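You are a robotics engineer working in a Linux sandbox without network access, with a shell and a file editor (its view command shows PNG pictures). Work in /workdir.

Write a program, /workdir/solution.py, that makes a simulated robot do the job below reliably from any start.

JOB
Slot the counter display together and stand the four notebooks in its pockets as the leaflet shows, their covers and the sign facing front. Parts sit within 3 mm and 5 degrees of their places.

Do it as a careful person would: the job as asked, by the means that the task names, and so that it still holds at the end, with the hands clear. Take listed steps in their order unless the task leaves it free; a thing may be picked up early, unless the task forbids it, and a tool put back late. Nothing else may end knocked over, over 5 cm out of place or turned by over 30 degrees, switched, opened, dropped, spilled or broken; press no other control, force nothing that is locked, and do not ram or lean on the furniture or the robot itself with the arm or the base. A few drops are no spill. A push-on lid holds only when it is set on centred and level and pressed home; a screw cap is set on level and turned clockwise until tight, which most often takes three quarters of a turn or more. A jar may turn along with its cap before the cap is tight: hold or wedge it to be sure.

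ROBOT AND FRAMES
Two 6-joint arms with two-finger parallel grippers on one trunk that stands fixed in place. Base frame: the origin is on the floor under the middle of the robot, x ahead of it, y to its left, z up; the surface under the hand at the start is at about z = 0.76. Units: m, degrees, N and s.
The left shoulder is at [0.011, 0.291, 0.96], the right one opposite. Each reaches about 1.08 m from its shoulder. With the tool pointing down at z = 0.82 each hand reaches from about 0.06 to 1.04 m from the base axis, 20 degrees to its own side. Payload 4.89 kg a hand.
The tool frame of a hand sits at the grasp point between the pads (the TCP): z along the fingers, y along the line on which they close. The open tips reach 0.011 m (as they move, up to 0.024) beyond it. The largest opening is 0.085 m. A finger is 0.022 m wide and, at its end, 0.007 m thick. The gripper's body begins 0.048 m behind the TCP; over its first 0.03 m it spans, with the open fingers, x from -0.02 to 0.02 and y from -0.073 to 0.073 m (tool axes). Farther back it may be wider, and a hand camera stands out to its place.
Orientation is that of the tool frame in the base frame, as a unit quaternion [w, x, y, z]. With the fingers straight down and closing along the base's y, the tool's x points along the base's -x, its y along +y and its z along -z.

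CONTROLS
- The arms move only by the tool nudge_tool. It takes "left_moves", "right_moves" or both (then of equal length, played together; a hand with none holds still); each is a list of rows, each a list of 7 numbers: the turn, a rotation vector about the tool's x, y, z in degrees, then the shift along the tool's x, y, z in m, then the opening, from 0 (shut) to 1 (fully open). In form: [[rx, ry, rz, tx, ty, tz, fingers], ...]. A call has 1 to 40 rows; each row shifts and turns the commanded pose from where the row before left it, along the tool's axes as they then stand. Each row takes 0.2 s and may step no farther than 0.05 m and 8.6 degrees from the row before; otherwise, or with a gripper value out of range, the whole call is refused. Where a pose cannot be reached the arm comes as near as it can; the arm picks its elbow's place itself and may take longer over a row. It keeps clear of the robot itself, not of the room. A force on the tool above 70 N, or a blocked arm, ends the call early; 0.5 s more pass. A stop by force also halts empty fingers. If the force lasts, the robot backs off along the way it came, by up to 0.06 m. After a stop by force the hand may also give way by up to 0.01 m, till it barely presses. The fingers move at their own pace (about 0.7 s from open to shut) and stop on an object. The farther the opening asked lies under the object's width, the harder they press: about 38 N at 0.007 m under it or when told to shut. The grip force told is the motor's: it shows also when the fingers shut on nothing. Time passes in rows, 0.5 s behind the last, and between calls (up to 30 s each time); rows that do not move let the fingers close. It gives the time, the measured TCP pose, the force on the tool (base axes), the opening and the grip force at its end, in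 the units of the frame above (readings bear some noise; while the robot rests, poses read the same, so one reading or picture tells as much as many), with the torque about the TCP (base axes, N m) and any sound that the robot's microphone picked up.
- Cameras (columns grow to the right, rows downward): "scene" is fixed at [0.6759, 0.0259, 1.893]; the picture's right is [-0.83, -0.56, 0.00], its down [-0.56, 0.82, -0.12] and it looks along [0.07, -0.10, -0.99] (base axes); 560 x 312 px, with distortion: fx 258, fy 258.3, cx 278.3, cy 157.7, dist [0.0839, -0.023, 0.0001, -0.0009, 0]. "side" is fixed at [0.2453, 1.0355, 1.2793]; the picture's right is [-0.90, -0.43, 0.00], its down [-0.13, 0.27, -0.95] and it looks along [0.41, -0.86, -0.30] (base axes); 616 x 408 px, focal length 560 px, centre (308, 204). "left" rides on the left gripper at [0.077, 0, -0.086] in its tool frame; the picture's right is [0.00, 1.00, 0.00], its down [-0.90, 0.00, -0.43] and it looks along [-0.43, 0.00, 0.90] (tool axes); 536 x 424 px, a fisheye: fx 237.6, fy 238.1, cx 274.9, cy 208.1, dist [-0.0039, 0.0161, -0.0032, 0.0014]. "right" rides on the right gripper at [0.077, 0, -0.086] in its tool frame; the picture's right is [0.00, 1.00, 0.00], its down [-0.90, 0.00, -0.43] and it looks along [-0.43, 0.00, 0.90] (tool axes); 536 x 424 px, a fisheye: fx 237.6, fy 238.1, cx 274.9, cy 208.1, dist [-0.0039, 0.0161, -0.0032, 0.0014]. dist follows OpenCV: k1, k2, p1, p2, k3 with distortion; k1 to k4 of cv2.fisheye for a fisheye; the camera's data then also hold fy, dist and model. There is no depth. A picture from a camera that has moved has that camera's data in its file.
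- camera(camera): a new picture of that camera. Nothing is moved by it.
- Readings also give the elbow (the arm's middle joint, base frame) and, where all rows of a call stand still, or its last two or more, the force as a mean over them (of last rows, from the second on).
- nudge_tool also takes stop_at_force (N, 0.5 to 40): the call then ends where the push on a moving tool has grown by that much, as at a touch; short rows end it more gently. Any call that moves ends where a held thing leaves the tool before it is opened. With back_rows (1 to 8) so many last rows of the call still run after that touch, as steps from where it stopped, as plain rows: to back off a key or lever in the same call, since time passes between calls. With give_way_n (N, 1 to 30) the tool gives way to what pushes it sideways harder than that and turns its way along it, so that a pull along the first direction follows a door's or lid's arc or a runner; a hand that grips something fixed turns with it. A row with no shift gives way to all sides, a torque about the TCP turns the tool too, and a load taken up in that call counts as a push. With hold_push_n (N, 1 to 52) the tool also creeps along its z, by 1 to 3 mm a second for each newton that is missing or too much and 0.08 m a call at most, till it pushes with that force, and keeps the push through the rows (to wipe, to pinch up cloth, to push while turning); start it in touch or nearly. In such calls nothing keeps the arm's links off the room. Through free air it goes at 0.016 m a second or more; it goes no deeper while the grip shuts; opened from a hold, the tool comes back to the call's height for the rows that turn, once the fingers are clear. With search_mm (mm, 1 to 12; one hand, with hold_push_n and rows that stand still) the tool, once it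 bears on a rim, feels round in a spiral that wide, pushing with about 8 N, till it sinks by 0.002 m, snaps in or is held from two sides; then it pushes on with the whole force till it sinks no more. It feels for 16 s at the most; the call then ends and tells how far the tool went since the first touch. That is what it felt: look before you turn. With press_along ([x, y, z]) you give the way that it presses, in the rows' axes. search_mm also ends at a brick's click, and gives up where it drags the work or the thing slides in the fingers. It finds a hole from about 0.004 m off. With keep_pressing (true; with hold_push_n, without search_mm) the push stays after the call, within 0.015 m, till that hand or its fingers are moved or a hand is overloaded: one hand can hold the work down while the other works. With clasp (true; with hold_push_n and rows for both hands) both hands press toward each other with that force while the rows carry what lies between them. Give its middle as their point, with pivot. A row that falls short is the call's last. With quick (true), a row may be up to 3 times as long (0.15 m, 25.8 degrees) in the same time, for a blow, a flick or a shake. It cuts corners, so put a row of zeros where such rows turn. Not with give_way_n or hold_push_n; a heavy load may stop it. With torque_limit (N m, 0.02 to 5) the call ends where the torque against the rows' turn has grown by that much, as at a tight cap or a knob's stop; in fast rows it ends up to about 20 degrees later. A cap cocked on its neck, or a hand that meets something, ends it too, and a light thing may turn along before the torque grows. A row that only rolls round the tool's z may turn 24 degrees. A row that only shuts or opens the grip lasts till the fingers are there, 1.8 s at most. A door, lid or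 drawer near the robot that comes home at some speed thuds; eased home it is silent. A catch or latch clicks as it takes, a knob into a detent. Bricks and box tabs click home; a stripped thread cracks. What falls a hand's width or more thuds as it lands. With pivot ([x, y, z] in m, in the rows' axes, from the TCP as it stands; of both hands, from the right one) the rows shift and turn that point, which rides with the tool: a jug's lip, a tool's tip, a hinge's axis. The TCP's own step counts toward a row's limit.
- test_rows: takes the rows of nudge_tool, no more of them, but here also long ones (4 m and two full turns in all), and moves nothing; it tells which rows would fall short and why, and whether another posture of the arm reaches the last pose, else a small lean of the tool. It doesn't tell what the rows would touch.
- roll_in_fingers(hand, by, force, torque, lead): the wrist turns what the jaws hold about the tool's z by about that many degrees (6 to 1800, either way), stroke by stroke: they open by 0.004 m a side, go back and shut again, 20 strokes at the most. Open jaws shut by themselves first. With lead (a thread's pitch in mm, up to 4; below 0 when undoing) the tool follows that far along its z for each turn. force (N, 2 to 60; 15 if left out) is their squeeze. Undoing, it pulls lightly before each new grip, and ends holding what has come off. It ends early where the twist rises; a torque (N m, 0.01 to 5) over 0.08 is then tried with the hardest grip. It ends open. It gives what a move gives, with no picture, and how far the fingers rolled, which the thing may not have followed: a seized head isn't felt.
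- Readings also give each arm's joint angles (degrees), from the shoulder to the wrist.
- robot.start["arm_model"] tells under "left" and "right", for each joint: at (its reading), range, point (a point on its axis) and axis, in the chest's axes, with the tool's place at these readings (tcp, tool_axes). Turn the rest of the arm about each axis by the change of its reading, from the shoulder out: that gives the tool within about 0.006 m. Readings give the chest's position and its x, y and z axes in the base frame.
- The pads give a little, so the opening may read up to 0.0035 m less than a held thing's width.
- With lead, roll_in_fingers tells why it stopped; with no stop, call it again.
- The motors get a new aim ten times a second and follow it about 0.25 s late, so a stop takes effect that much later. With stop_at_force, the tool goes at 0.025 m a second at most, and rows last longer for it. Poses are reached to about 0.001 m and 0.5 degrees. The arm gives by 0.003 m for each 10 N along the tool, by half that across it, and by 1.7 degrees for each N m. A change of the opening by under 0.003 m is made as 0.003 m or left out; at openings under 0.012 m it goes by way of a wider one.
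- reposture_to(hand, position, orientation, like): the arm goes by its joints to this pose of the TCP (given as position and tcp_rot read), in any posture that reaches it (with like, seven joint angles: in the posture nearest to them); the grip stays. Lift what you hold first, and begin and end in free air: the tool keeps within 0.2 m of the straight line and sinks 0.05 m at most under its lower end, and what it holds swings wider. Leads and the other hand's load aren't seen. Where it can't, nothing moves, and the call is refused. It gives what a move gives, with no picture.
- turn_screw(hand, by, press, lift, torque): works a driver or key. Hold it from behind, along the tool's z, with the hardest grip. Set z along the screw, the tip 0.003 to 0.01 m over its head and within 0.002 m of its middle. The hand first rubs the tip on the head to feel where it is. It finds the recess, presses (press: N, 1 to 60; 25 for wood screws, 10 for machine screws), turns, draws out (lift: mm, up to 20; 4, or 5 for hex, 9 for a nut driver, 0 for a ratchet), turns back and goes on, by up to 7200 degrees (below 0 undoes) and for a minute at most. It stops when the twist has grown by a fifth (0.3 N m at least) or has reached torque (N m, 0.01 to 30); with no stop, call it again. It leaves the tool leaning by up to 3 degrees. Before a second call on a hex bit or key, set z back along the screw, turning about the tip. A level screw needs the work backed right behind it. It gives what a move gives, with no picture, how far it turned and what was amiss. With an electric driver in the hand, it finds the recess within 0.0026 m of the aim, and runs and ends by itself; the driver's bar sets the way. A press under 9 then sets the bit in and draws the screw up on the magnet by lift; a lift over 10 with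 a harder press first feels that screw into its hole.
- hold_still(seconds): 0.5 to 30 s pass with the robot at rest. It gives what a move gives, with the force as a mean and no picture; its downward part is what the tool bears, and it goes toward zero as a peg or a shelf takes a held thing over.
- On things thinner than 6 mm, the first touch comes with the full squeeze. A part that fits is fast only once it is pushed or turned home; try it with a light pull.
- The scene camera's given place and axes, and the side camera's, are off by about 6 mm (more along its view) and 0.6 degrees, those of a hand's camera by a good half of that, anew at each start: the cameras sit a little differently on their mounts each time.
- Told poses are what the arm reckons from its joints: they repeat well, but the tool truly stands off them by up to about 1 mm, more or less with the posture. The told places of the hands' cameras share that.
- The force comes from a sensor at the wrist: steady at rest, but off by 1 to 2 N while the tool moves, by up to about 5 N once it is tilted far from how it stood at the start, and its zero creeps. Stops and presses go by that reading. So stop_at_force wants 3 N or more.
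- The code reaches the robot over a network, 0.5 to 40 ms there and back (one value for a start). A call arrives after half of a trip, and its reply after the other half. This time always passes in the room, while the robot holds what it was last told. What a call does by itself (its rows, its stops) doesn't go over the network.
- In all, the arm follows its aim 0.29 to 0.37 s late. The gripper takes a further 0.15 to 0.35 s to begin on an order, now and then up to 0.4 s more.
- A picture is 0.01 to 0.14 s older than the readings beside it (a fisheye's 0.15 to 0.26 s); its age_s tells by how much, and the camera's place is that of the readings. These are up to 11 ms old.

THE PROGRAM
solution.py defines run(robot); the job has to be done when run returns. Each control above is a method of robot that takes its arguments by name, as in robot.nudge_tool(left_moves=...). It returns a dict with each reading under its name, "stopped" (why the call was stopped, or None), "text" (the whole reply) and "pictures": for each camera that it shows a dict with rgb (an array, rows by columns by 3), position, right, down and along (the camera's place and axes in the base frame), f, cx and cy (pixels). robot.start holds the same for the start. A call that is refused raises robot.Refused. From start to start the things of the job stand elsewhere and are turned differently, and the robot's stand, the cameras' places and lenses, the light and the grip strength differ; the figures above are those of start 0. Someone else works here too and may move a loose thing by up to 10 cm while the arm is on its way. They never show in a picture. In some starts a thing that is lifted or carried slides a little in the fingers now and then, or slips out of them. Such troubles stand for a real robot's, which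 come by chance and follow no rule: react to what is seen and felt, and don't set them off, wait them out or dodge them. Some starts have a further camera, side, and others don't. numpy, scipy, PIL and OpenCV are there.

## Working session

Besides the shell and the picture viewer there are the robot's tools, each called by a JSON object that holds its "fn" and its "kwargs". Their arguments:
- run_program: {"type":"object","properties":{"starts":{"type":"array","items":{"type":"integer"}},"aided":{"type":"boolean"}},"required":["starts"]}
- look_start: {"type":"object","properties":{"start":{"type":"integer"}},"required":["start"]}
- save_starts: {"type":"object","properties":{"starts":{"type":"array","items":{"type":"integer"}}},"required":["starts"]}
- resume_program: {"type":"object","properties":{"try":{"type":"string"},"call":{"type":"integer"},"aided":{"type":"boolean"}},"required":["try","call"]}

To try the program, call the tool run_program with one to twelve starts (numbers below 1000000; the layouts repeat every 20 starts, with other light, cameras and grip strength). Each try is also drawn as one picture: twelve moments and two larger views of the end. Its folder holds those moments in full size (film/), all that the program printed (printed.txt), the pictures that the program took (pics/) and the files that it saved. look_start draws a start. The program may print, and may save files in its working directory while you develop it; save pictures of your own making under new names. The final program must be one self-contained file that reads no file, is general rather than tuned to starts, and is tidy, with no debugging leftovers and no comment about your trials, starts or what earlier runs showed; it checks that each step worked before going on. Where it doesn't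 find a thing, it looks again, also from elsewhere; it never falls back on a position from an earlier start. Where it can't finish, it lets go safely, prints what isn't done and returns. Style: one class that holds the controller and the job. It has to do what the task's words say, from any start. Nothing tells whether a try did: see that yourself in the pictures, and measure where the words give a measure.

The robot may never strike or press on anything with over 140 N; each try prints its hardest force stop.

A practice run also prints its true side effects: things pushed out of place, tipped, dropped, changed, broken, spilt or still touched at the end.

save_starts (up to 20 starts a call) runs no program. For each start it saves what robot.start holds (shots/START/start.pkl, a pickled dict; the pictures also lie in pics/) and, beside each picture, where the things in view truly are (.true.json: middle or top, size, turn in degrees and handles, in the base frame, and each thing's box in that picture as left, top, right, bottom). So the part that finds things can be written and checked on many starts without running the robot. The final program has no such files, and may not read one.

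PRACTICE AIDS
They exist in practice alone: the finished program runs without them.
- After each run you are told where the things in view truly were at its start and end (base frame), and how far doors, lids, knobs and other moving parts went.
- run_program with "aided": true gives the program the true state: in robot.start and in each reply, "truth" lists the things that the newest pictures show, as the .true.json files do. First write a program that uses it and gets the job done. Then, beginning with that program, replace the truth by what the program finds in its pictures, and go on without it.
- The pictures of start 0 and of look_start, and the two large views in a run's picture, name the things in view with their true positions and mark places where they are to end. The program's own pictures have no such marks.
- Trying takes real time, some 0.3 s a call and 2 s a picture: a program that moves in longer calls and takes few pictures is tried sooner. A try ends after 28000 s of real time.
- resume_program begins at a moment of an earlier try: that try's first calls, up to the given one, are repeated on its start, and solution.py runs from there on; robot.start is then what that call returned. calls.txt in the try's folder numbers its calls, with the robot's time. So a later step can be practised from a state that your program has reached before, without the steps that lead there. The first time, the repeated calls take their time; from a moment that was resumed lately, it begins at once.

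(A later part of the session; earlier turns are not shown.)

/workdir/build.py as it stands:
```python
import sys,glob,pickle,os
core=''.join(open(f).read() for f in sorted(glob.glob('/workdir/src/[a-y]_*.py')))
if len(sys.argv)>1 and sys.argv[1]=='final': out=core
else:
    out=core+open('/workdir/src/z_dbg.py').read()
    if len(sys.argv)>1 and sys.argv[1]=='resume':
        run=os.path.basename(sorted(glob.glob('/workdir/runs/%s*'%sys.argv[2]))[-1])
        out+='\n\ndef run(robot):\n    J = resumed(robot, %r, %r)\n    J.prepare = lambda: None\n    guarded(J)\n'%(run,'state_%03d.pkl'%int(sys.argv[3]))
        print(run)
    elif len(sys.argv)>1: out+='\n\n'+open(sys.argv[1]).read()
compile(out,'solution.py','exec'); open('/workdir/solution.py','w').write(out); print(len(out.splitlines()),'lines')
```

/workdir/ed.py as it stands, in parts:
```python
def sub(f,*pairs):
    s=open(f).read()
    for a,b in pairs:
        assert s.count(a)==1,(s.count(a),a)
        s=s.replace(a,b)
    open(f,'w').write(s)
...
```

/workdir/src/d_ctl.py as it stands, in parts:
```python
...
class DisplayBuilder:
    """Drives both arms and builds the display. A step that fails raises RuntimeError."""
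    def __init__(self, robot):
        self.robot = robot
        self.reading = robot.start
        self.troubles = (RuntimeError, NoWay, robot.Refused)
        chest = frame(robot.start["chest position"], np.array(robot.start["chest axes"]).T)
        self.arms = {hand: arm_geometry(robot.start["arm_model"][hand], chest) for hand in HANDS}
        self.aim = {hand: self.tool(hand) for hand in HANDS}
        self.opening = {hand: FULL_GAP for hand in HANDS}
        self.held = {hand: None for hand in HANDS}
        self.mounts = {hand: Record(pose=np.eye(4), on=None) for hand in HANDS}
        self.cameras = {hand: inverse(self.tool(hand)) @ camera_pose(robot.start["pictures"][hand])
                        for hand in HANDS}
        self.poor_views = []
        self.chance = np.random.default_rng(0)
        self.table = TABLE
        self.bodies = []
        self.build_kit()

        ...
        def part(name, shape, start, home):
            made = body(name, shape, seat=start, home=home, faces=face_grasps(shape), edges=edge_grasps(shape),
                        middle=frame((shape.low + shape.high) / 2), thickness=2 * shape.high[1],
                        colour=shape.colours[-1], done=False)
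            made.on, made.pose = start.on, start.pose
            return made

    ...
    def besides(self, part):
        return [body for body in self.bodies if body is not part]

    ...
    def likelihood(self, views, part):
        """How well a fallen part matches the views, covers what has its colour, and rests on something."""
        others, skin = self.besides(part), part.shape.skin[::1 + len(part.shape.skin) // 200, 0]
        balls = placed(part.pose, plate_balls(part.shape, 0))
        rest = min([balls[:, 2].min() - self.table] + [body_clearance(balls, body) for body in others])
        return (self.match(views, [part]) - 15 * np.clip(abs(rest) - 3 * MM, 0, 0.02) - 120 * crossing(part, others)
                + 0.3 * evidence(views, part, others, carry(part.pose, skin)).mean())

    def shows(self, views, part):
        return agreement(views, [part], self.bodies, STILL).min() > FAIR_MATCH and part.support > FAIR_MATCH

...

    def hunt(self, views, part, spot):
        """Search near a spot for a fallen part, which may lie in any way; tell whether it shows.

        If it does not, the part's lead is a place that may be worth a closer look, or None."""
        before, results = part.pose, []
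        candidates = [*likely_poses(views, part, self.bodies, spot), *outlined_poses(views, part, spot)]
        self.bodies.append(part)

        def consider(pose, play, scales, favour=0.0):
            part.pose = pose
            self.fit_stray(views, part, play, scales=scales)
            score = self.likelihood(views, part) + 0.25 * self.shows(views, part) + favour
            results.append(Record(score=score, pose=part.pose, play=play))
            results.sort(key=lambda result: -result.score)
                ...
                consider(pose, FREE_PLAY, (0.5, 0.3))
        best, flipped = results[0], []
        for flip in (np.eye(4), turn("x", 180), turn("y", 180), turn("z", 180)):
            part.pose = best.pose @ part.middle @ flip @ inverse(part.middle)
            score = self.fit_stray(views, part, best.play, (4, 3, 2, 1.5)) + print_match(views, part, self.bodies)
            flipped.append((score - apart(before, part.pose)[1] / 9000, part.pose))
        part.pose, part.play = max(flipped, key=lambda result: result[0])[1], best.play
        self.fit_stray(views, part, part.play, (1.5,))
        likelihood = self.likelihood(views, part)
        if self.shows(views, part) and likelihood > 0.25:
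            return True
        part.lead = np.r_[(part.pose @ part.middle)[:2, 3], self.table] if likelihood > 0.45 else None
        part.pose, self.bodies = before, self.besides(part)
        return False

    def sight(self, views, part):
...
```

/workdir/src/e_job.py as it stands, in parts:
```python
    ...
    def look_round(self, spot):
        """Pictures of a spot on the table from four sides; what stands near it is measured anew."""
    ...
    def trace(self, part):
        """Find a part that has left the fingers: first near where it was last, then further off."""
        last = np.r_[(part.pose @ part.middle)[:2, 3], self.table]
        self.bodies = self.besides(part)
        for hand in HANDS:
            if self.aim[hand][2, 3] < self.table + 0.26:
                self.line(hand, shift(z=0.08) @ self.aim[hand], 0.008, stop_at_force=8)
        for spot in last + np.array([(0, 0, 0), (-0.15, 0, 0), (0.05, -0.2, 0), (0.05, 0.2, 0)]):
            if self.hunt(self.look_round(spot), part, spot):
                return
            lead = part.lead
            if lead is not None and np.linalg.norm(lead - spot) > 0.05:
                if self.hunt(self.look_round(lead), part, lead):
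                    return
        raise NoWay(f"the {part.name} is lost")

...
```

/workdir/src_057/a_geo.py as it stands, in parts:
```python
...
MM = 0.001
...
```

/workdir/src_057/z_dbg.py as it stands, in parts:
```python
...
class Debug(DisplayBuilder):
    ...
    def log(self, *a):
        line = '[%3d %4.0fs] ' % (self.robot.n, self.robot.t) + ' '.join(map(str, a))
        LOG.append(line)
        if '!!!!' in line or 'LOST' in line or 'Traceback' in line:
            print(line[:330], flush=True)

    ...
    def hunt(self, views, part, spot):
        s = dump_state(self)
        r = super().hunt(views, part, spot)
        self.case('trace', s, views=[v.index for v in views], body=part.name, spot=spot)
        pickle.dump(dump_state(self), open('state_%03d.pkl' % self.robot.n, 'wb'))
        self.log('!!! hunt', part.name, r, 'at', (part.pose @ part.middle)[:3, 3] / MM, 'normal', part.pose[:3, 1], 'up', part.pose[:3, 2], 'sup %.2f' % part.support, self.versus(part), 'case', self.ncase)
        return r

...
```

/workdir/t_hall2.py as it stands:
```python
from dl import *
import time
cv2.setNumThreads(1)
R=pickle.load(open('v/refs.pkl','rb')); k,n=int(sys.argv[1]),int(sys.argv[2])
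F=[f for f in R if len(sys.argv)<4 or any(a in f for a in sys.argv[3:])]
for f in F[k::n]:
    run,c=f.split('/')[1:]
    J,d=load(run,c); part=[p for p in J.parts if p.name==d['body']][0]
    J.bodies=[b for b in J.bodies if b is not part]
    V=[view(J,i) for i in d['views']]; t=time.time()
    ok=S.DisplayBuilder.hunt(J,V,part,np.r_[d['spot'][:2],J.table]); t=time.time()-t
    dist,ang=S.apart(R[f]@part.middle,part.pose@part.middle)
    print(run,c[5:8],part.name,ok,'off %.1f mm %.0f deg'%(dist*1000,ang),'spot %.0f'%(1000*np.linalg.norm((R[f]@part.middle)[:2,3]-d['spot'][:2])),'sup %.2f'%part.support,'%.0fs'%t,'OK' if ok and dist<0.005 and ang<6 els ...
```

```bash
cd /workdir && python3 - <<'EOF'
from ed import *
sub(D,('''        """Search near a spot for a fallen part, which may lie in any way; tell whether it shows.

        If it does not, the part's lead is a place that may be worth a closer look, or None."""
        before, results = part.pose, []
''','''        """Search near a spot for a fallen part, which may lie in any way.

        Tells whether it shows, and gives the spot where it is or is likeliest to be."""
        before, results, self.bodies = part.pose, [], self.besides(part)
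'''),
('''        likelihood = self.likelihood(views, part)
        if self.shows(views, part) and likelihood > 0.25:
            return True
        part.lead = np.r_[(part.pose @ part.middle)[:2, 3], self.table] if likelihood > 0.45 else None
        part.pose, self.bodies = before, self.besides(part)
        return False
''','''        likelihood, lead = self.likelihood(views, part), self.spot_under(part)
        if self.shows(views, part) and likelihood > 0.25:
            return True, lead
        part.pose, self.bodies = before, self.besides(part)
        return False, lead if likelihood > 0.45 else spot
'''),
('''    def hunt(self, views''','''    def spot_under(self, part):
        return np.r_[(part.pose @ part.middle)[:2, 3], self.table]

    def hunt(self, views'''))
sub(E,('''        last = np.r_[(part.pose @ part.middle)[:2, 3], self.table]
        self.bodies''','''        self.bodies'''),
('''        for spot in last + np.array([(0, 0, 0), (-0.15, 0, 0), (0.05, -0.2, 0), (0.05, 0.2, 0)]):
            if self.hunt(self.look_round(spot), part, spot):
                return
            lead = part.lead
            if lead is not None and np.linalg.norm(lead - spot) > 0.05:
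                if self.hunt(self.look_round(lead), part, lead):
                    return
''','''        for spot in self.spot_under(part) + [(0, 0, 0), (-0.15, 0, 0), (0.05, -0.2, 0), (0.05, 0.2, 0)]:
            found, lead = self.hunt(self.look_round(spot), part, spot)
            if np.linalg.norm(lead - spot) > 0.1:
                found, _ = self.hunt(self.look_round(lead), part, lead)
            if found:
                return
'''))
sub(Z,("self.log('!!! hunt', part.name, r, 'at'","self.log('!!! hunt', part.name, r[0], 'lead %.0f' % (np.linalg.norm(r[1] - spot) / MM), 'at'"))
s=open('t_hall2.py').read().replace("ok=S.DisplayBuilder.hunt(","ok,_=S.DisplayBuilder.hunt("); open('t_hall2.py','w').write(s)
EOF
python3 build.py; cat src/b_robot.py
```

```text
2713 lines


# ---------------------------------------------------------------- the robot's body

NOWHERE = np.array([[0.0, 0.0, -9.0, 0.0]])
LEVERS = np.array([0.8, 0.7, 0.5, 0.35, 0.3, 0.15])
ARC_STEPS = 33


def finger_tip(gap):
    """How far the finger tips reach beyond the TCP at this opening."""
    return -0.033 + np.sqrt(0.0575 ** 2 - (gap / 2 - 0.0057) ** 2)


TIP_CORNERS = lattice((-0.011, 0.011), (-0.0075, 0.0075), [finger_tip(0)])


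@lru_cache(maxsize=None)
def gripper_balls(gap):
    """The hand with its camera as balls (x, y, z, radius) in the tool frame."""
    tip, pad = finger_tip(gap), gap / 2
    knuckle = np.array([pad + 0.0075, tip - 0.0445])
    hinge = knuckle + (0.018, -0.0065)
    swing = 0.8 * (1 - gap / FULL_GAP) - 0.12
    crank = np.array([0.0306 + 0.0317 * np.cos(swing), -0.0835 + 0.0317 * np.sin(swing)])
    links = [((pad + 0.0037, tip - 0.0037), (pad + 0.0037, tip - 0.034), 0.011, 0.0042),
             ((pad + 0.007, tip - 0.011), knuckle + (0.005, 0), 0.0085, 0.005),
             (knuckle, hinge, 0.0135, 0.0075),
             ((0.0132, -0.0775), knuckle, 0.0195, 0.0068),
             (hinge, crank, 0.0135, 0.0075),
             ((0.0306, -0.0835), crank, 0.0135, 0.0095)]
    balls = []
    for start, end, half_width, radius in links:
        count = int(np.linalg.norm(np.subtract(end, start)) / (1.3 * radius)) + 2
        inner = half_width - 0.8 * radius
        for y, z in np.linspace(start, end, count):
            for x in np.linspace(-inner, inner, int(2 * inner / (1.4 * radius)) + 2):
                balls += [(x, y, z, radius), (x, -y, z, radius)]
    balls += [(0.029 * np.cos(a), 0.029 * np.sin(a), -0.071, 0.012) for a in np.arange(16) * np.pi / 8]
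    balls.append((0, 0, -0.085, 0.027))
    balls += [(0, 0, z, 0.042) for z in (-0.108, -0.125, -0.15)]
    balls += [(-0.03, 0, -0.125, 0.032), (0.055, 0, -0.115, 0.015), (0.086, 0, -0.104, 0.027)]
    return np.array(balls)


def arm_geometry(model, chest):
    """Joint axes and link sizes of an arm with three parallel joints between two others."""
    used = [i for i, axis in enumerate(model["axis"]) if np.linalg.norm(axis) > 0.5]
    points = carry(chest, np.array(model["point"])[used])
    axes = unit(np.array(model["axis"])[used] @ chest[:3, :3].T)
    u, _, v = np.linalg.svd(np.array(model["tool_axes"]).T)
    tool = chest @ frame(model["tcp"], u @ v)
    normal = axes[1]
    wrist = points[5] + tool[:3, 2] * ((points[4] - points[5]) @ tool[:3, 2])
    in_plane = np.eye(3) - np.outer(normal, normal)
    upper, lower = in_plane @ (points[2] - points[1]), in_plane @ (points[3] - points[2])
    return Record(used=used, points=points, axes=axes, tool=tool, upper=upper, lower=lower,
                  at=np.array(model["at"])[used] * DEG, limits=np.array(model["range"])[used] * DEG,
                  wrist=wrist, hand=(tool[:3, 3] - wrist) @ tool[:3, 2],
                  offset=(wrist - points[0]) @ normal, knuckle=(wrist - points[3]) @ axes[4])


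def forward(arm, joints):
    """Tool poses and the links' balls for a stack of joint angles."""
    pose = np.tile(np.eye(4), (len(joints), 1, 1))
    stages = []
    for i in range(6):
        step = to_pose(np.outer(joints[:, i] - arm.at[i], np.r_[0, 0, 0, arm.axes[i]]))
        step[:, :3, 3] = arm.points[i] - step[:, :3, :3] @ arm.points[i]
        pose = pose @ step
        stages.append(pose)
    point, normal, down = arm.points, arm.axes[1], arm.tool[:3, 2]
    outward = normal * np.sign(arm.offset)
    elbow = point[1] + arm.upper
    links = [(1, point[1], elbow, 7, 0.065), (2, elbow, point[2], 2, 0.07),
             (2, point[2], point[3], 9, 0.056),
             (2, point[3] - 0.03 * outward, point[4], 5, 0.06),
             (3, point[4] - 0.025 * np.sign(arm.knuckle) * arm.axes[4], arm.wrist, 4, 0.058),
             (4, arm.wrist - 0.025 * down, arm.wrist + 0.06 * down, 3, 0.052)]
    balls = [np.concatenate([carry(stages[stage], np.linspace(a, b, count)),
                             np.full((len(joints), count, 1), radius)], 2)
             for stage, a, b, count, radius in links]
    return pose @ arm.tool, np.concatenate(balls, 1)


def angle_about(axis, first, second):
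    along = np.sum(first * axis, -1) * np.sum(second * axis, -1)
    return np.arctan2(np.sum(np.cross(first, second) * axis, -1),
                      np.sum(first * second, -1) - along)


def spun(axis, angles, vectors):
    return Rotation.from_rotvec(axis * angles[:, None]).apply(vectors)


def solve_joints(arm, poses):
    """Joint angles (in the posture of the start) for a stack of tool poses, and their ease.

    The ease is the least distance, in degrees, from a joint's limit or a singular posture;
    it is negative where the pose is out of reach."""
    axes, down = arm.axes, poses[:, :3, 2]
    wrist = poses[:, :3, 3] - arm.hand * down

    def heading(place):
        offset = place - arm.points[0]
        radius = np.linalg.norm(np.cross(offset, axes[0]), axis=-1)
        side = np.sign(np.cross(axes[0], arm.lower) @ axes[1])
        return (angle_about(axes[0], arm.wrist - arm.points[0], offset)
                - side * np.arcsin(np.clip(arm.offset / radius, -1, 1)))

    pan = heading(wrist) - heading(arm.wrist)
    wrist = spun(axes[0], -pan, wrist - arm.points[0]) + arm.points[0]
    down, across = spun(axes[0], -pan, down), spun(axes[0], -pan, poses[:, :3, 0])
    normal, down0 = axes[1], arm.tool[:3, 2]
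    swivel = unit(np.cross(normal, down)) * np.sign(np.cross(normal, down0) @ axes[4])
    reach = wrist - arm.knuckle * swivel - arm.points[1]
    reach -= np.outer(reach @ normal, normal)
    a, b = np.linalg.norm(arm.upper), np.linalg.norm(arm.lower)
    cosine = (np.sum(reach ** 2, 1) - a * a - b * b) / (2 * a * b)
    bend0 = angle_about(axes[2], arm.upper, arm.lower)
    bend = np.sign(bend0) * np.arccos(np.clip(cosine, -1, 1)) - bend0
    lift = angle_about(normal, arm.upper + spun(axes[2], bend, arm.lower), reach)
    pitch = angle_about(normal, axes[4], swivel)
    nod = (pitch - lift - bend * (axes[2] @ normal)) * (axes[3] @ normal)
    down, across = spun(normal, -pitch, down), spun(normal, -pitch, across)
    wag = angle_about(axes[4], down0, down)
    roll = angle_about(axes[5], arm.tool[:3, 0], spun(axes[4], -wag, across))
    centre = arm.limits.mean(1)
    joints = arm.at + np.stack([pan, lift, bend, nod, wag, roll], 1)
    joints = (joints - centre + np.pi) % (2 * np.pi) - np.pi + centre
    ease = np.minimum(joints - arm.limits[:, 0], arm.limits[:, 1] - joints).min(1) / DEG
    ease = np.minimum(ease, np.arccos(np.abs(np.cos(joints[:, 4]))) / DEG - 12)
    return joints, np.where(cosine < 1, ease, -1)


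def placed(poses, balls):
    """Balls carried by a pose or by a stack of poses."""
    centres = carry(poses, balls[:, :3])
    return np.concatenate([centres, np.broadcast_to(balls[:, 3:], centres.shape[:-1] + (1,))], -1)


def plate_balls(shape, radius):
    """Balls along a plate's rim, and fewer on its faces."""
    rim = shape.skin[np.abs(shape.skin[:, 1, 1]) < 0.5, 0]
    return np.insert(np.concatenate([rim[::2], shape.skin[::23, 0]]), 3, radius, 1)


def body_clearance(balls, body, far=0.06):
    """The least distance to a body, up to far, from a set of balls or from each of a stack."""
    local = carry(inverse(body.pose), balls[..., :3])
    beyond = np.maximum(body.shape.low - local, local - body.shape.high)
    near = np.maximum(np.maximum(beyond[..., 0], beyond[..., 1]), beyond[..., 2]) - balls[..., 3] < far
    room = np.full(near.shape, far)
    if near.any():
        distances = [solid_distance(block, local[near]) for block in body.shape.solids]
        room[near] = np.minimum(far, np.min(distances, 0) - balls[near][:, 3])
    return room.min(-1)


def crossing(plate, bodies):
    """The area of a plate's middle plane that lies inside the bodies."""
    face = plate.shape.skin[plate.shape.skin[:, 1, 1] > 0.5, 0]
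    face = (face + np.random.default_rng(0).uniform(-SKIN / 2, SKIN / 2, face.shape)) * (1, 0, 1)
    points = np.insert(carry(plate.pose, face), 3, 0, 1)[:, None]
    return SKIN ** 2 * sum(np.sum(body_clearance(points, body) < -MM) for body in bodies)


def ball_clearance(balls, others, far=0.06):
    """The least distance to other balls, up to far, from a set of balls or from each of a stack."""
    def near(first, second):
        low, high = (second[:, :3] - second[:, 3:]).min(0), (second[:, :3] + second[:, 3:]).max(0)
        return np.maximum(low - first[..., :3], first[..., :3] - high).max(-1) - first[..., 3] < far

    room = np.full(balls.shape[:-1], far)
    others = others[near(others, balls.reshape(-1, 4))]
    close = near(balls, others) if len(others) else False
    if np.any(close):
        distances = (cdist(balls[close][:, :3], others[:, :3]) - others[:, 3]).min(1)
        room[close] = np.minimum(far, distances - balls[close][:, 3])
    return room.min(-1)


def find_way(start, goal, samples, free_between):
    """Corners of a free way between two sets of joint angles, grown from both ends; or None."""
    trees = [[start]], [[goal]]
    for sample in samples:
        branches = [min(tree, key=lambda branch: np.linalg.norm((branch[-1] - sample) * LEVERS))
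                    for tree in trees]
        linked = [free_between(branch[-1], sample) for branch in branches]
        if all(linked):
            way = branches[0] + [sample] + branches[1][::-1]
            for i in 2 * list(range(len(way) - 2, 0, -1)):
                if i < len(way) - 1 and free_between(way[i - 1], way[i + 1]):
                    del way[i]
            return way
        for tree, branch, link in zip(trees, branches, linked):
            if link:
                tree.append(branch + [sample])
    return None


def face_grasps(shape):
    """Tool poses, in a plate's frame, that pinch its faces; those on the middle of its top cost least."""
    block = shape.solids[0]
    size = block.high - block.low
    step = 6 * MM if size[0] < 0.1 else 10 * MM
    spots = lattice(around(block.high[0] + step, step), block.high[2] + 8 * MM
                    - np.arange(0, size[2] + 16 * MM, 4 * MM))
    pad = np.insert(lattice(middles(-0.011, 0.011, 4 * MM), middles(-0.0135, 0.024, 4 * MM)), 1, 0, 1)
    palm = np.array([(x, 0, -0.056) for x in around(0.04, 0.01)]
                    + [(x, 0, -0.068) for x in around(0.036, 0.012) + 0.084])
    poses, costs = [], []
    for lean, flip in lattice(np.arange(-180, 180, 15), (0, 180)):
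        tools = np.tile(turn("y", lean) @ DOWN @ turn("z", flip), (len(spots), 1, 1))
        tools[:, [0, 2], 3] = spots
        share = np.mean(solid_distance(block, carry(tools, pad)) < 0, 1)
        free = solid_distance(block, carry(tools, palm)).min(1) > 5 * MM
        entry = solid_distance(block, carry(tools, np.array([[0, 0, -0.012]])))[:, 0] > -8 * MM
        cost = 3 * np.maximum(0, 0.65 - share) + 0.5 * (abs(lean) * DEG + np.abs(spots[:, 0]) / block.high[0])
        keep = free & entry & (share > 0.33)
        poses.append(tools[keep])
        costs.append(cost[keep])
    return Record(poses=np.concatenate(poses), costs=np.concatenate(costs), width=size[1],
                  opening=size[1] + FINGER_ROOM, sink=0.0)


def edge_grasps(shape):
    """Tool poses that bring the open finger tips to a face of a plate, beside two opposite edges.

    From there they sink past the edges. Only a cheek's tab and a low enough panel fit between them."""
    if shape.high[0] < 0.046 + CELL:
        width, across, spots = 0.05, 0, [(0, 0, z * MM) for z in (4, 1)]
    else:
        width, across = shape.high[2], 90
        spots = [(x * MM, 0, width / 2) for x in (-80, -60, -40, 40, 60, 80) if width < FULL_GAP - 4 * MM]
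    opening = min(FULL_GAP, width + FINGER_ROOM)
    options = lattice(range(len(spots)), (-90, 90), (-90, 90), around(30, 10))
    poses = [frame(spots[int(spot)]) @ turn("y", across) @ turn("x", face) @ turn("z", flip)
             @ shift(z=-shape.high[1] - 0.011 * abs(np.sin(lean * DEG))) @ turn("y", lean)
             @ shift(z=-finger_tip(opening))
             for spot, face, flip, lean in options]
    return Record(poses=np.reshape(poses, (-1, 4, 4)), costs=np.abs(options[:, 3]) / 30, width=width,
                  opening=opening, sink=8 * MM)


@lru_cache(maxsize=None)
def tip_poses(lean, tilt, yaw, toward):
    """A shut hand that leans ever more away from a thing which lies along x, before (1) or behind (-1) it.

    The tip's corner nearest to the thing is at the origin; with the thing before it, the hand is
    raised till its lowest corner is level with the origin. A tilt to the side adds to the reach;
    there are no poses if it lifts the nearest corner too high to meet a thin edge."""
    poses = []
    for share in np.linspace(0, 1, ARC_STEPS):
        angle = -lean * share ** 2 if toward > 0 else 4 + lean * share
        tool = turn("y", angle) @ turn("x", tilt) @ turn("z", yaw) @ DOWN
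        corners = carry(tool, TIP_CORNERS)
        x, _, z = corners[np.argmax(corners @ (toward, 0, -0.01))]
        if not poses and z - corners[:, 2].min() > 2.5 * MM:
            return None
        poses.append(shift(-x, -corners[:, 1].mean(), -(corners[:, 2].min() if toward > 0 else z)) @ tool)
    return np.array(poses)
```

```bash
cd /workdir && python3 build.py x30.py
```

```text
2772 lines
```

{"fn": "run_program", "kwargs": {"starts": [142,143,144,145,146,147], "aided": true}}

```text
start 142: the program ran to its end; ended at 1464 s after 525 calls; force stops 0; side effects: none; picture: runs/058_start142/film.png
truly, at the start (base frame, m): plywood cheek middle [0.782, -0.276, 0.816], turned -127.0 degrees; plywood cheek middle [0.758, -0.308, 0.816], turned -127.0 degrees; plywood cheek middle [0.734, -0.34, 0.816], turned -127.0 degrees; low cross panel middle [0.717, 0.218, 0.795], turned -83.0 degrees; medium cross panel middle [0.767, 0.224, 0.808], turned -83.0 degrees; tall cross panel middle [0.816, 0.23, 0.82], turned -83.0 degrees; display sign middle [0.863, 0.235, 0.881], turned -83.0 degrees; green display notebook middle [0.662, -0.452, 0.841], turned -98.0 degrees; purple display notebook middle [0.712, -0.459, 0.841], turned -98.0 degrees; red display notebook middle [0.761, -0.466, 0.841], turned -98.0 degrees; orange display notebook middle [0.811, -0.472, 0.841], turned -98.0 degrees; panel holder middle [0.792, 0.227, 0.775], turned -83.0 degrees; display base middle [0.8, -0.08, 0.785], turned -90.0 degrees; cheek holder middle [0.758, -0.308, 0.773], turned -127.0 degrees; notebook holder middle [0.737, -0.462, 0.781], turned -98.0 degrees
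truly, at the end (base frame, m): plywood cheek middle [0.799, 0.02, 0.812], turned -90.0 degrees; plywood cheek middle [0.8, -0.083, 0.812], turned -90.0 degrees; plywood cheek middle [0.8, -0.186, 0.812], turned -90.0 degrees; low cross panel middle [0.768, -0.082, 0.808], turned -90.0 degrees; medium cross panel middle [0.784, -0.083, 0.82], turned -90.0 degrees; tall cross panel middle [0.8, -0.083, 0.833], turned -90.0 degrees; display sign middle [0.83, -0.083, 0.893], turned -90.0 degrees; green display notebook middle [0.776, -0.135, 0.853], turned -90.0 degrees; purple display notebook middle [0.792, -0.134, 0.883], turned -90.0 degrees; red display notebook middle [0.776, -0.032, 0.853], turned -90.0 degrees; orange display notebook middle [0.79, -0.031, 0.883], turned -90.0 degrees
the left cheek left the fingers; trying again
the sign left the fingers; trying again
The display is complete.

start 143: the program ran to its end; ended at 1877 s after 624 calls; force stops 0; side effects: display purple was dropped, not set down; display green was dropped, not set down; display sign was dropped, not set down; picture: runs/058_start143/film.png
truly, at the start (base frame, m): plywood cheek middle [0.754, -0.147, 0.816], turned -91.0 degrees; plywood cheek middle [0.753, -0.187, 0.816], turned -91.0 degrees; plywood cheek middle [0.753, -0.227, 0.816], turned -91.0 degrees; low cross panel middle [0.574, 0.33, 0.795], turned -95.0 degrees; medium cross panel middle [0.624, 0.326, 0.808], turned -95.0 degrees; tall cross panel middle [0.674, 0.321, 0.82], turned -95.0 degrees; display sign middle [0.721, 0.316, 0.881], turned -95.0 degrees; green display notebook middle [0.773, -0.376, 0.841], turned -74.0 degrees; purple display notebook middle [0.821,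 -0.362, 0.841], turned -74.0 degrees; red display notebook middle [0.869, -0.348, 0.841], turned -74.0 degrees; orange display notebook middle [0.917, -0.334, 0.841], turned -74.0 degrees; cheek holder middle [0.753, -0.187, 0.773], turned -91.0 degrees; panel holder middle [0.649, 0.323, 0.775], turned -95.0 degrees; notebook holder middle [0.845, -0.355, 0.781], turned -74.0 degrees; display base middle [0.75, 0.02, 0.785], turned -90.0 degrees
truly, at the end (base frame, m): plywood cheek middle [0.75, 0.124, 0.812], turned -90.0 degrees; plywood cheek middle [0.75, 0.021, 0.812], turned -90.0 degrees; plywood cheek middle [0.749, -0.082, 0.812], turned -90.0 degrees; low cross panel middle [0.718, 0.022, 0.808], turned -90.0 degrees; medium cross panel middle [0.734, 0.021, 0.82], turned -90.0 degrees; tall cross panel middle [0.75, 0.021, 0.833], turned -90.0 degrees; display sign middle [0.78, 0.021, 0.893], turned -90.0 degrees; green display notebook middle [0.726, -0.032, 0.853], turned -90.0 degrees; purple display notebook middle [0.745, -0.03, 0.883], turned -90.0 degrees; red display notebook middle [0.728, 0.073, 0.853], turned -90.0 degrees; orange display notebook middle [0.745, 0.072, 0.883], turned -90.0 degrees; panel holder middle [0.649, 0.323, 0.775], turned -96.0 degrees
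the green notebook left the fingers; trying again
the red notebook left the fingers; trying again
the purple notebook left the fingers; trying again
the sign left the fingers; trying again
The display is complete.

start 144: the program ran to its end; ended at 1637 s after 590 calls; force stops 0; side effects: none; picture: runs/058_start144/film.png
truly, at the start (base frame, m): plywood cheek middle [0.695, -0.102, 0.816], turned -101.0 degrees; plywood cheek middle [0.688, -0.141, 0.816], turned -101.0 degrees; plywood cheek middle [0.68, -0.181, 0.816], turned -101.0 degrees; low cross panel middle [0.624, 0.401, 0.795], turned -108.0 degrees; medium cross panel middle [0.672, 0.385, 0.808], turned -108.0 degrees; tall cross panel middle [0.719, 0.37, 0.82], turned -108.0 degrees; display sign middle [0.764, 0.356, 0.881], turned -108.0 degrees; green display notebook middle [0.815, -0.297, 0.841], turned -114.0 degrees; purple display notebook middle [0.861, -0.317, 0.841], turned -114.0 degrees; red display notebook middle [0.906, -0.338, 0.841], turned -114.0 degrees; orange display notebook middle [0.952, -0.359, 0.841], turned -114.0 degrees; cheek holder middle [0.688, -0.141, 0.773], turned -101.0 degrees; display base middle [0.8, 0.07, 0.785], turned -90.0 degrees; panel holder middle [0.696, 0.378, 0.775], turned -108.0 degrees
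truly, at the end (base frame, m): plywood cheek middle [0.8, 0.172, 0.812], turned -90.0 degrees; plywood cheek middle [0.8, 0.069, 0.812], turned -90.0 degrees; plywood cheek middle [0.8, -0.034, 0.812], turned -90.0 degrees; low cross panel middle [0.768, 0.07, 0.808], turned -90.0 degrees; medium cross panel middle [0.784, 0.069, 0.82], turned -90.0 degrees; tall cross panel middle [0.8, 0.069, 0.833], turned -90.0 degrees; display sign middle [0.83, 0.069, 0.893], turned -90.0 degrees; green display notebook middle [0.776, 0.018, 0.853], turned -90.0 degrees; purple display notebook middle [0.793, 0.018, 0.883], turned -91.0 degrees; red display notebook middle [0.776, 0.121, 0.853], turned -91.0 degrees; orange display notebook middle [0.791, 0.121, 0.883], turned -90.0 degrees; panel holder middle [0.695, 0.378, 0.775], turned -108.0 degrees
the middle cheek left the fingers; trying again
the right cheek left the fingers; trying again
the medium panel left the fingers; trying again
the red notebook left the fingers; trying again
The display is complete.

start 145: the program ran to its end; ended at 1361 s after 504 calls; force stops 0; side effects: none; picture: runs/058_start145/film.png
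truly, at the start (base frame, m): plywood cheek middle [0.662, -0.181, 0.816], turned -82.0 degrees; plywood cheek middle [0.668, -0.22, 0.816], turned -82.0 degrees; plywood cheek middle [0.673, -0.26, 0.816], turned -82.0 degrees; low cross panel middle [0.729, 0.254, 0.795], turned -55.0 degrees; medium cross panel middle [0.77, 0.282, 0.808], turned -55.0 degrees; tall cross panel middle [0.812, 0.311, 0.82], turned -55.0 degrees; display sign middle [0.85, 0.337, 0.881], turned -55.0 degrees; green display notebook middle [0.837, -0.427, 0.841], turned -72.0 degrees; purple display notebook middle [0.885, -0.412, 0.841], turned -72.0 degrees; red display notebook middle [0.932, -0.397, 0.841], turned -72.0 degrees; orange display notebook middle [0.98, -0.381, 0.841], turned -72.0 degrees; cheek holder middle [0.668, -0.22, 0.773], turned -82.0 degrees; panel holder middle [0.791, 0.296, 0.775], turned -55.0 degrees
truly, at the end (base frame, m): plywood cheek middle [0.8, 0.068, 0.812], turned -90.0 degrees; plywood cheek middle [0.801, -0.034, 0.812], turned -90.0 degrees; plywood cheek middle [0.801, -0.137, 0.812], turned -90.0 degrees; low cross panel middle [0.769, -0.034, 0.808], turned -90.0 degrees; medium cross panel middle [0.785, -0.034, 0.82], turned -90.0 degrees; tall cross panel middle [0.801, -0.034, 0.833], turned -90.0 degrees; display sign middle [0.831, -0.034, 0.893], turned -89.0 degrees; green display notebook middle [0.776, -0.086, 0.853], turned -90.0 degrees; purple display notebook middle [0.792, -0.085, 0.883], turned -90.0 degrees; red display notebook middle [0.776, 0.018, 0.853], turned -90.0 degrees; orange display notebook middle [0.792, 0.017, 0.883], turned -89.0 degrees; cheek holder middle [0.667, -0.22, 0.773], turned -82.0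 degrees
the low panel left the fingers; trying again
The display is complete.

start 146: the program ran to its end; ended at 2000 s after 679 calls; force stops 0; side effects: none; picture: runs/058_start146/film.png
truly, at the start (base frame, m): plywood cheek middle [0.643, -0.174, 0.816], turned -92.0 degrees; plywood cheek middle [0.642, -0.214, 0.816], turned -92.0 degrees; plywood cheek middle [0.641, -0.254, 0.816], turned -92.0 degrees; low cross panel middle [0.665, 0.323, 0.795], turned -85.0 degrees; medium cross panel middle [0.715, 0.327, 0.808], turned -85.0 degrees; tall cross panel middle [0.764, 0.332, 0.82], turned -85.0 degrees; display sign middle [0.811, 0.336, 0.881], turned -85.0 degrees; green display notebook middle [0.718, -0.391, 0.841], turned -88.0 degrees; purple display notebook middle [0.768, -0.389, 0.841], turned -88.0 degrees; red display notebook middle [0.818, -0.388, 0.841], turned -88.0 degrees; orange display notebook middle [0.868, -0.386, 0.841], turned -88.0 degrees; panel holder middle [0.739, 0.329, 0.775], turned -85.0 degrees; cheek holder middle [0.642, -0.214, 0.773], turned -92.0 degrees; display base middle [0.75, 0.02, 0.785], turned -90.0 degrees
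truly, at the end (base frame, m): plywood cheek middle [0.75, 0.12, 0.812], turned -90.0 degrees; plywood cheek middle [0.75, 0.017, 0.812], turned -90.0 degrees; plywood cheek middle [0.749, -0.086, 0.812], turned -90.0 degrees; low cross panel middle [0.718, 0.018, 0.808], turned -90.0 degrees; medium cross panel middle [0.734, 0.018, 0.82], turned -90.0 degrees; tall cross panel middle [0.75, 0.018, 0.833], turned -90.0 degrees; display sign middle [0.78, 0.017, 0.893], turned -90.0 degrees; green display notebook middle [0.724, -0.032, 0.853], turned -90.0 degrees; purple display notebook middle [0.74, -0.033, 0.883], turned -90.0 degrees; red display notebook middle [0.725, 0.069, 0.853], turned -90.0 degrees; orange display notebook middle [0.742, 0.069, 0.883], turned -90.0 degrees; cheek holder middle [0.642, -0.214, 0.773], turned -92.0 degrees
the low panel left the fingers; trying again
the low panel does not sit right; trying again
the low panel left the fingers; trying again
the medium panel left the fingers; trying again
the green notebook left the fingers; trying again
the orange notebook left the fingers; trying again
the fingers missed the orange notebook; trying again
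The display is complete.

start 147: the program ran to its end; ended at 2998 s after 892 calls; force stops 2, the hardest at 76 N; side effects: none; picture: runs/058_start147/film.png
truly, at the start (base frame, m): plywood cheek middle [0.721, -0.057, 0.816], turned -75.0 degrees; plywood cheek middle [0.732, -0.095, 0.816], turned -75.0 degrees; plywood cheek middle [0.743, -0.134, 0.816], turned -75.0 degrees; low cross panel middle [0.531, 0.427, 0.795], turned -88.0 degrees; medium cross panel middle [0.581, 0.429, 0.808], turned -88.0 degrees; tall cross panel middle [0.631, 0.431, 0.82], turned -88.0 degrees; display sign middle [0.678, 0.432, 0.881], turned -88.0 degrees; green display notebook middle [0.591, -0.236, 0.841], turned -100.0 degrees; purple display notebook middle [0.64, -0.245, 0.841], turned -100.0 degrees; red display notebook middle [0.69, -0.253, 0.841], turned -100.0 degrees; orange display notebook middle [0.739, -0.261, 0.841], turned -100.0 degrees; panel holder middle [0.606, 0.43, 0.775], turned -88.0 degrees; notebook holder middle [0.665, -0.249, 0.781], turned -100.0 degrees; cheek holder middle [0.732, -0.095, 0.773], turned -75.0 degrees; display base middle [0.7, 0.12, 0.785], turned -90.0 degrees
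truly, at the end (base frame, m): plywood cheek middle [0.642, 0.237, 0.814], turned -65.0 degrees; plywood cheek middle [0.687, 0.145, 0.816], turned -64.0 degrees; plywood cheek middle [0.732, 0.052, 0.815], turned -64.0 degrees; low cross panel middle [0.658, 0.131, 0.813], turned -64.0 degrees; medium cross panel middle [0.673, 0.138, 0.826], turned -64.0 degrees; tall cross panel middle [0.688, 0.145, 0.836], turned -64.0 degrees; display sign middle [0.703, 0.198, 0.933], turned -64.0 degrees; green display notebook middle [0.692, 0.09, 0.853], turned -64.0 degrees; purple display notebook middle [0.708, 0.096, 0.883], turned -64.0 degrees; red display notebook middle [0.647, 0.183, 0.853], turned -64.0 degrees; orange display notebook middle [0.668, -0.111, 0.779], turned -165.0 degrees; panel holder middle [0.606, 0.43, 0.775], turned -88.0 degrees; notebook holder middle [0.664, -0.251, 0.781], turned -98.0 degrees
the middle cheek left the fingers; trying again
the right cheek left the fingers; trying again
the low panel left the fingers; trying again
the medium panel left the fingers; trying again
the medium panel left the fingers; trying again
the red notebook left the fingers; trying again
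the orange notebook left the fingers; trying again
the fingers missed the orange notebook; trying again
the fingers missed the orange notebook; trying again
the fingers missed the orange notebook; trying again
the fingers missed the orange notebook; trying again
[802 2711s] !!! LOST orange notebook RuntimeError('the fingers missed the orange notebook')
the sign left the fingers; trying again
the left hand was stopped on its way: stopped in row 7 (left hand): the arm was blocked; the commanded pose is now the measured one; trying again
the left hand was stopped on its way: stopped in row 1 (left hand): the held thing left the tool; the commanded pose is now the measured one; trying again
the left hand was stopped on its way: stopped in row 7 (left hand): the force on the tool passed its limit at 74 N (the readings are from after the stop); the commanded pose is now the measured one; trying again
the left hand was stopped on its way: stopped in row 4 (left hand): the held thing left the tool; the commanded pose is now the measured one; trying again
[888 2991s] !!! LOST sign RuntimeError('the left hand was stopped on its way: stopped in row 3 (left hand): the force on the tool passed its limit at 76 N (the readings are from after the stop); the commanded pose is now the measured one')
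Not in place: orange notebook, sign
```

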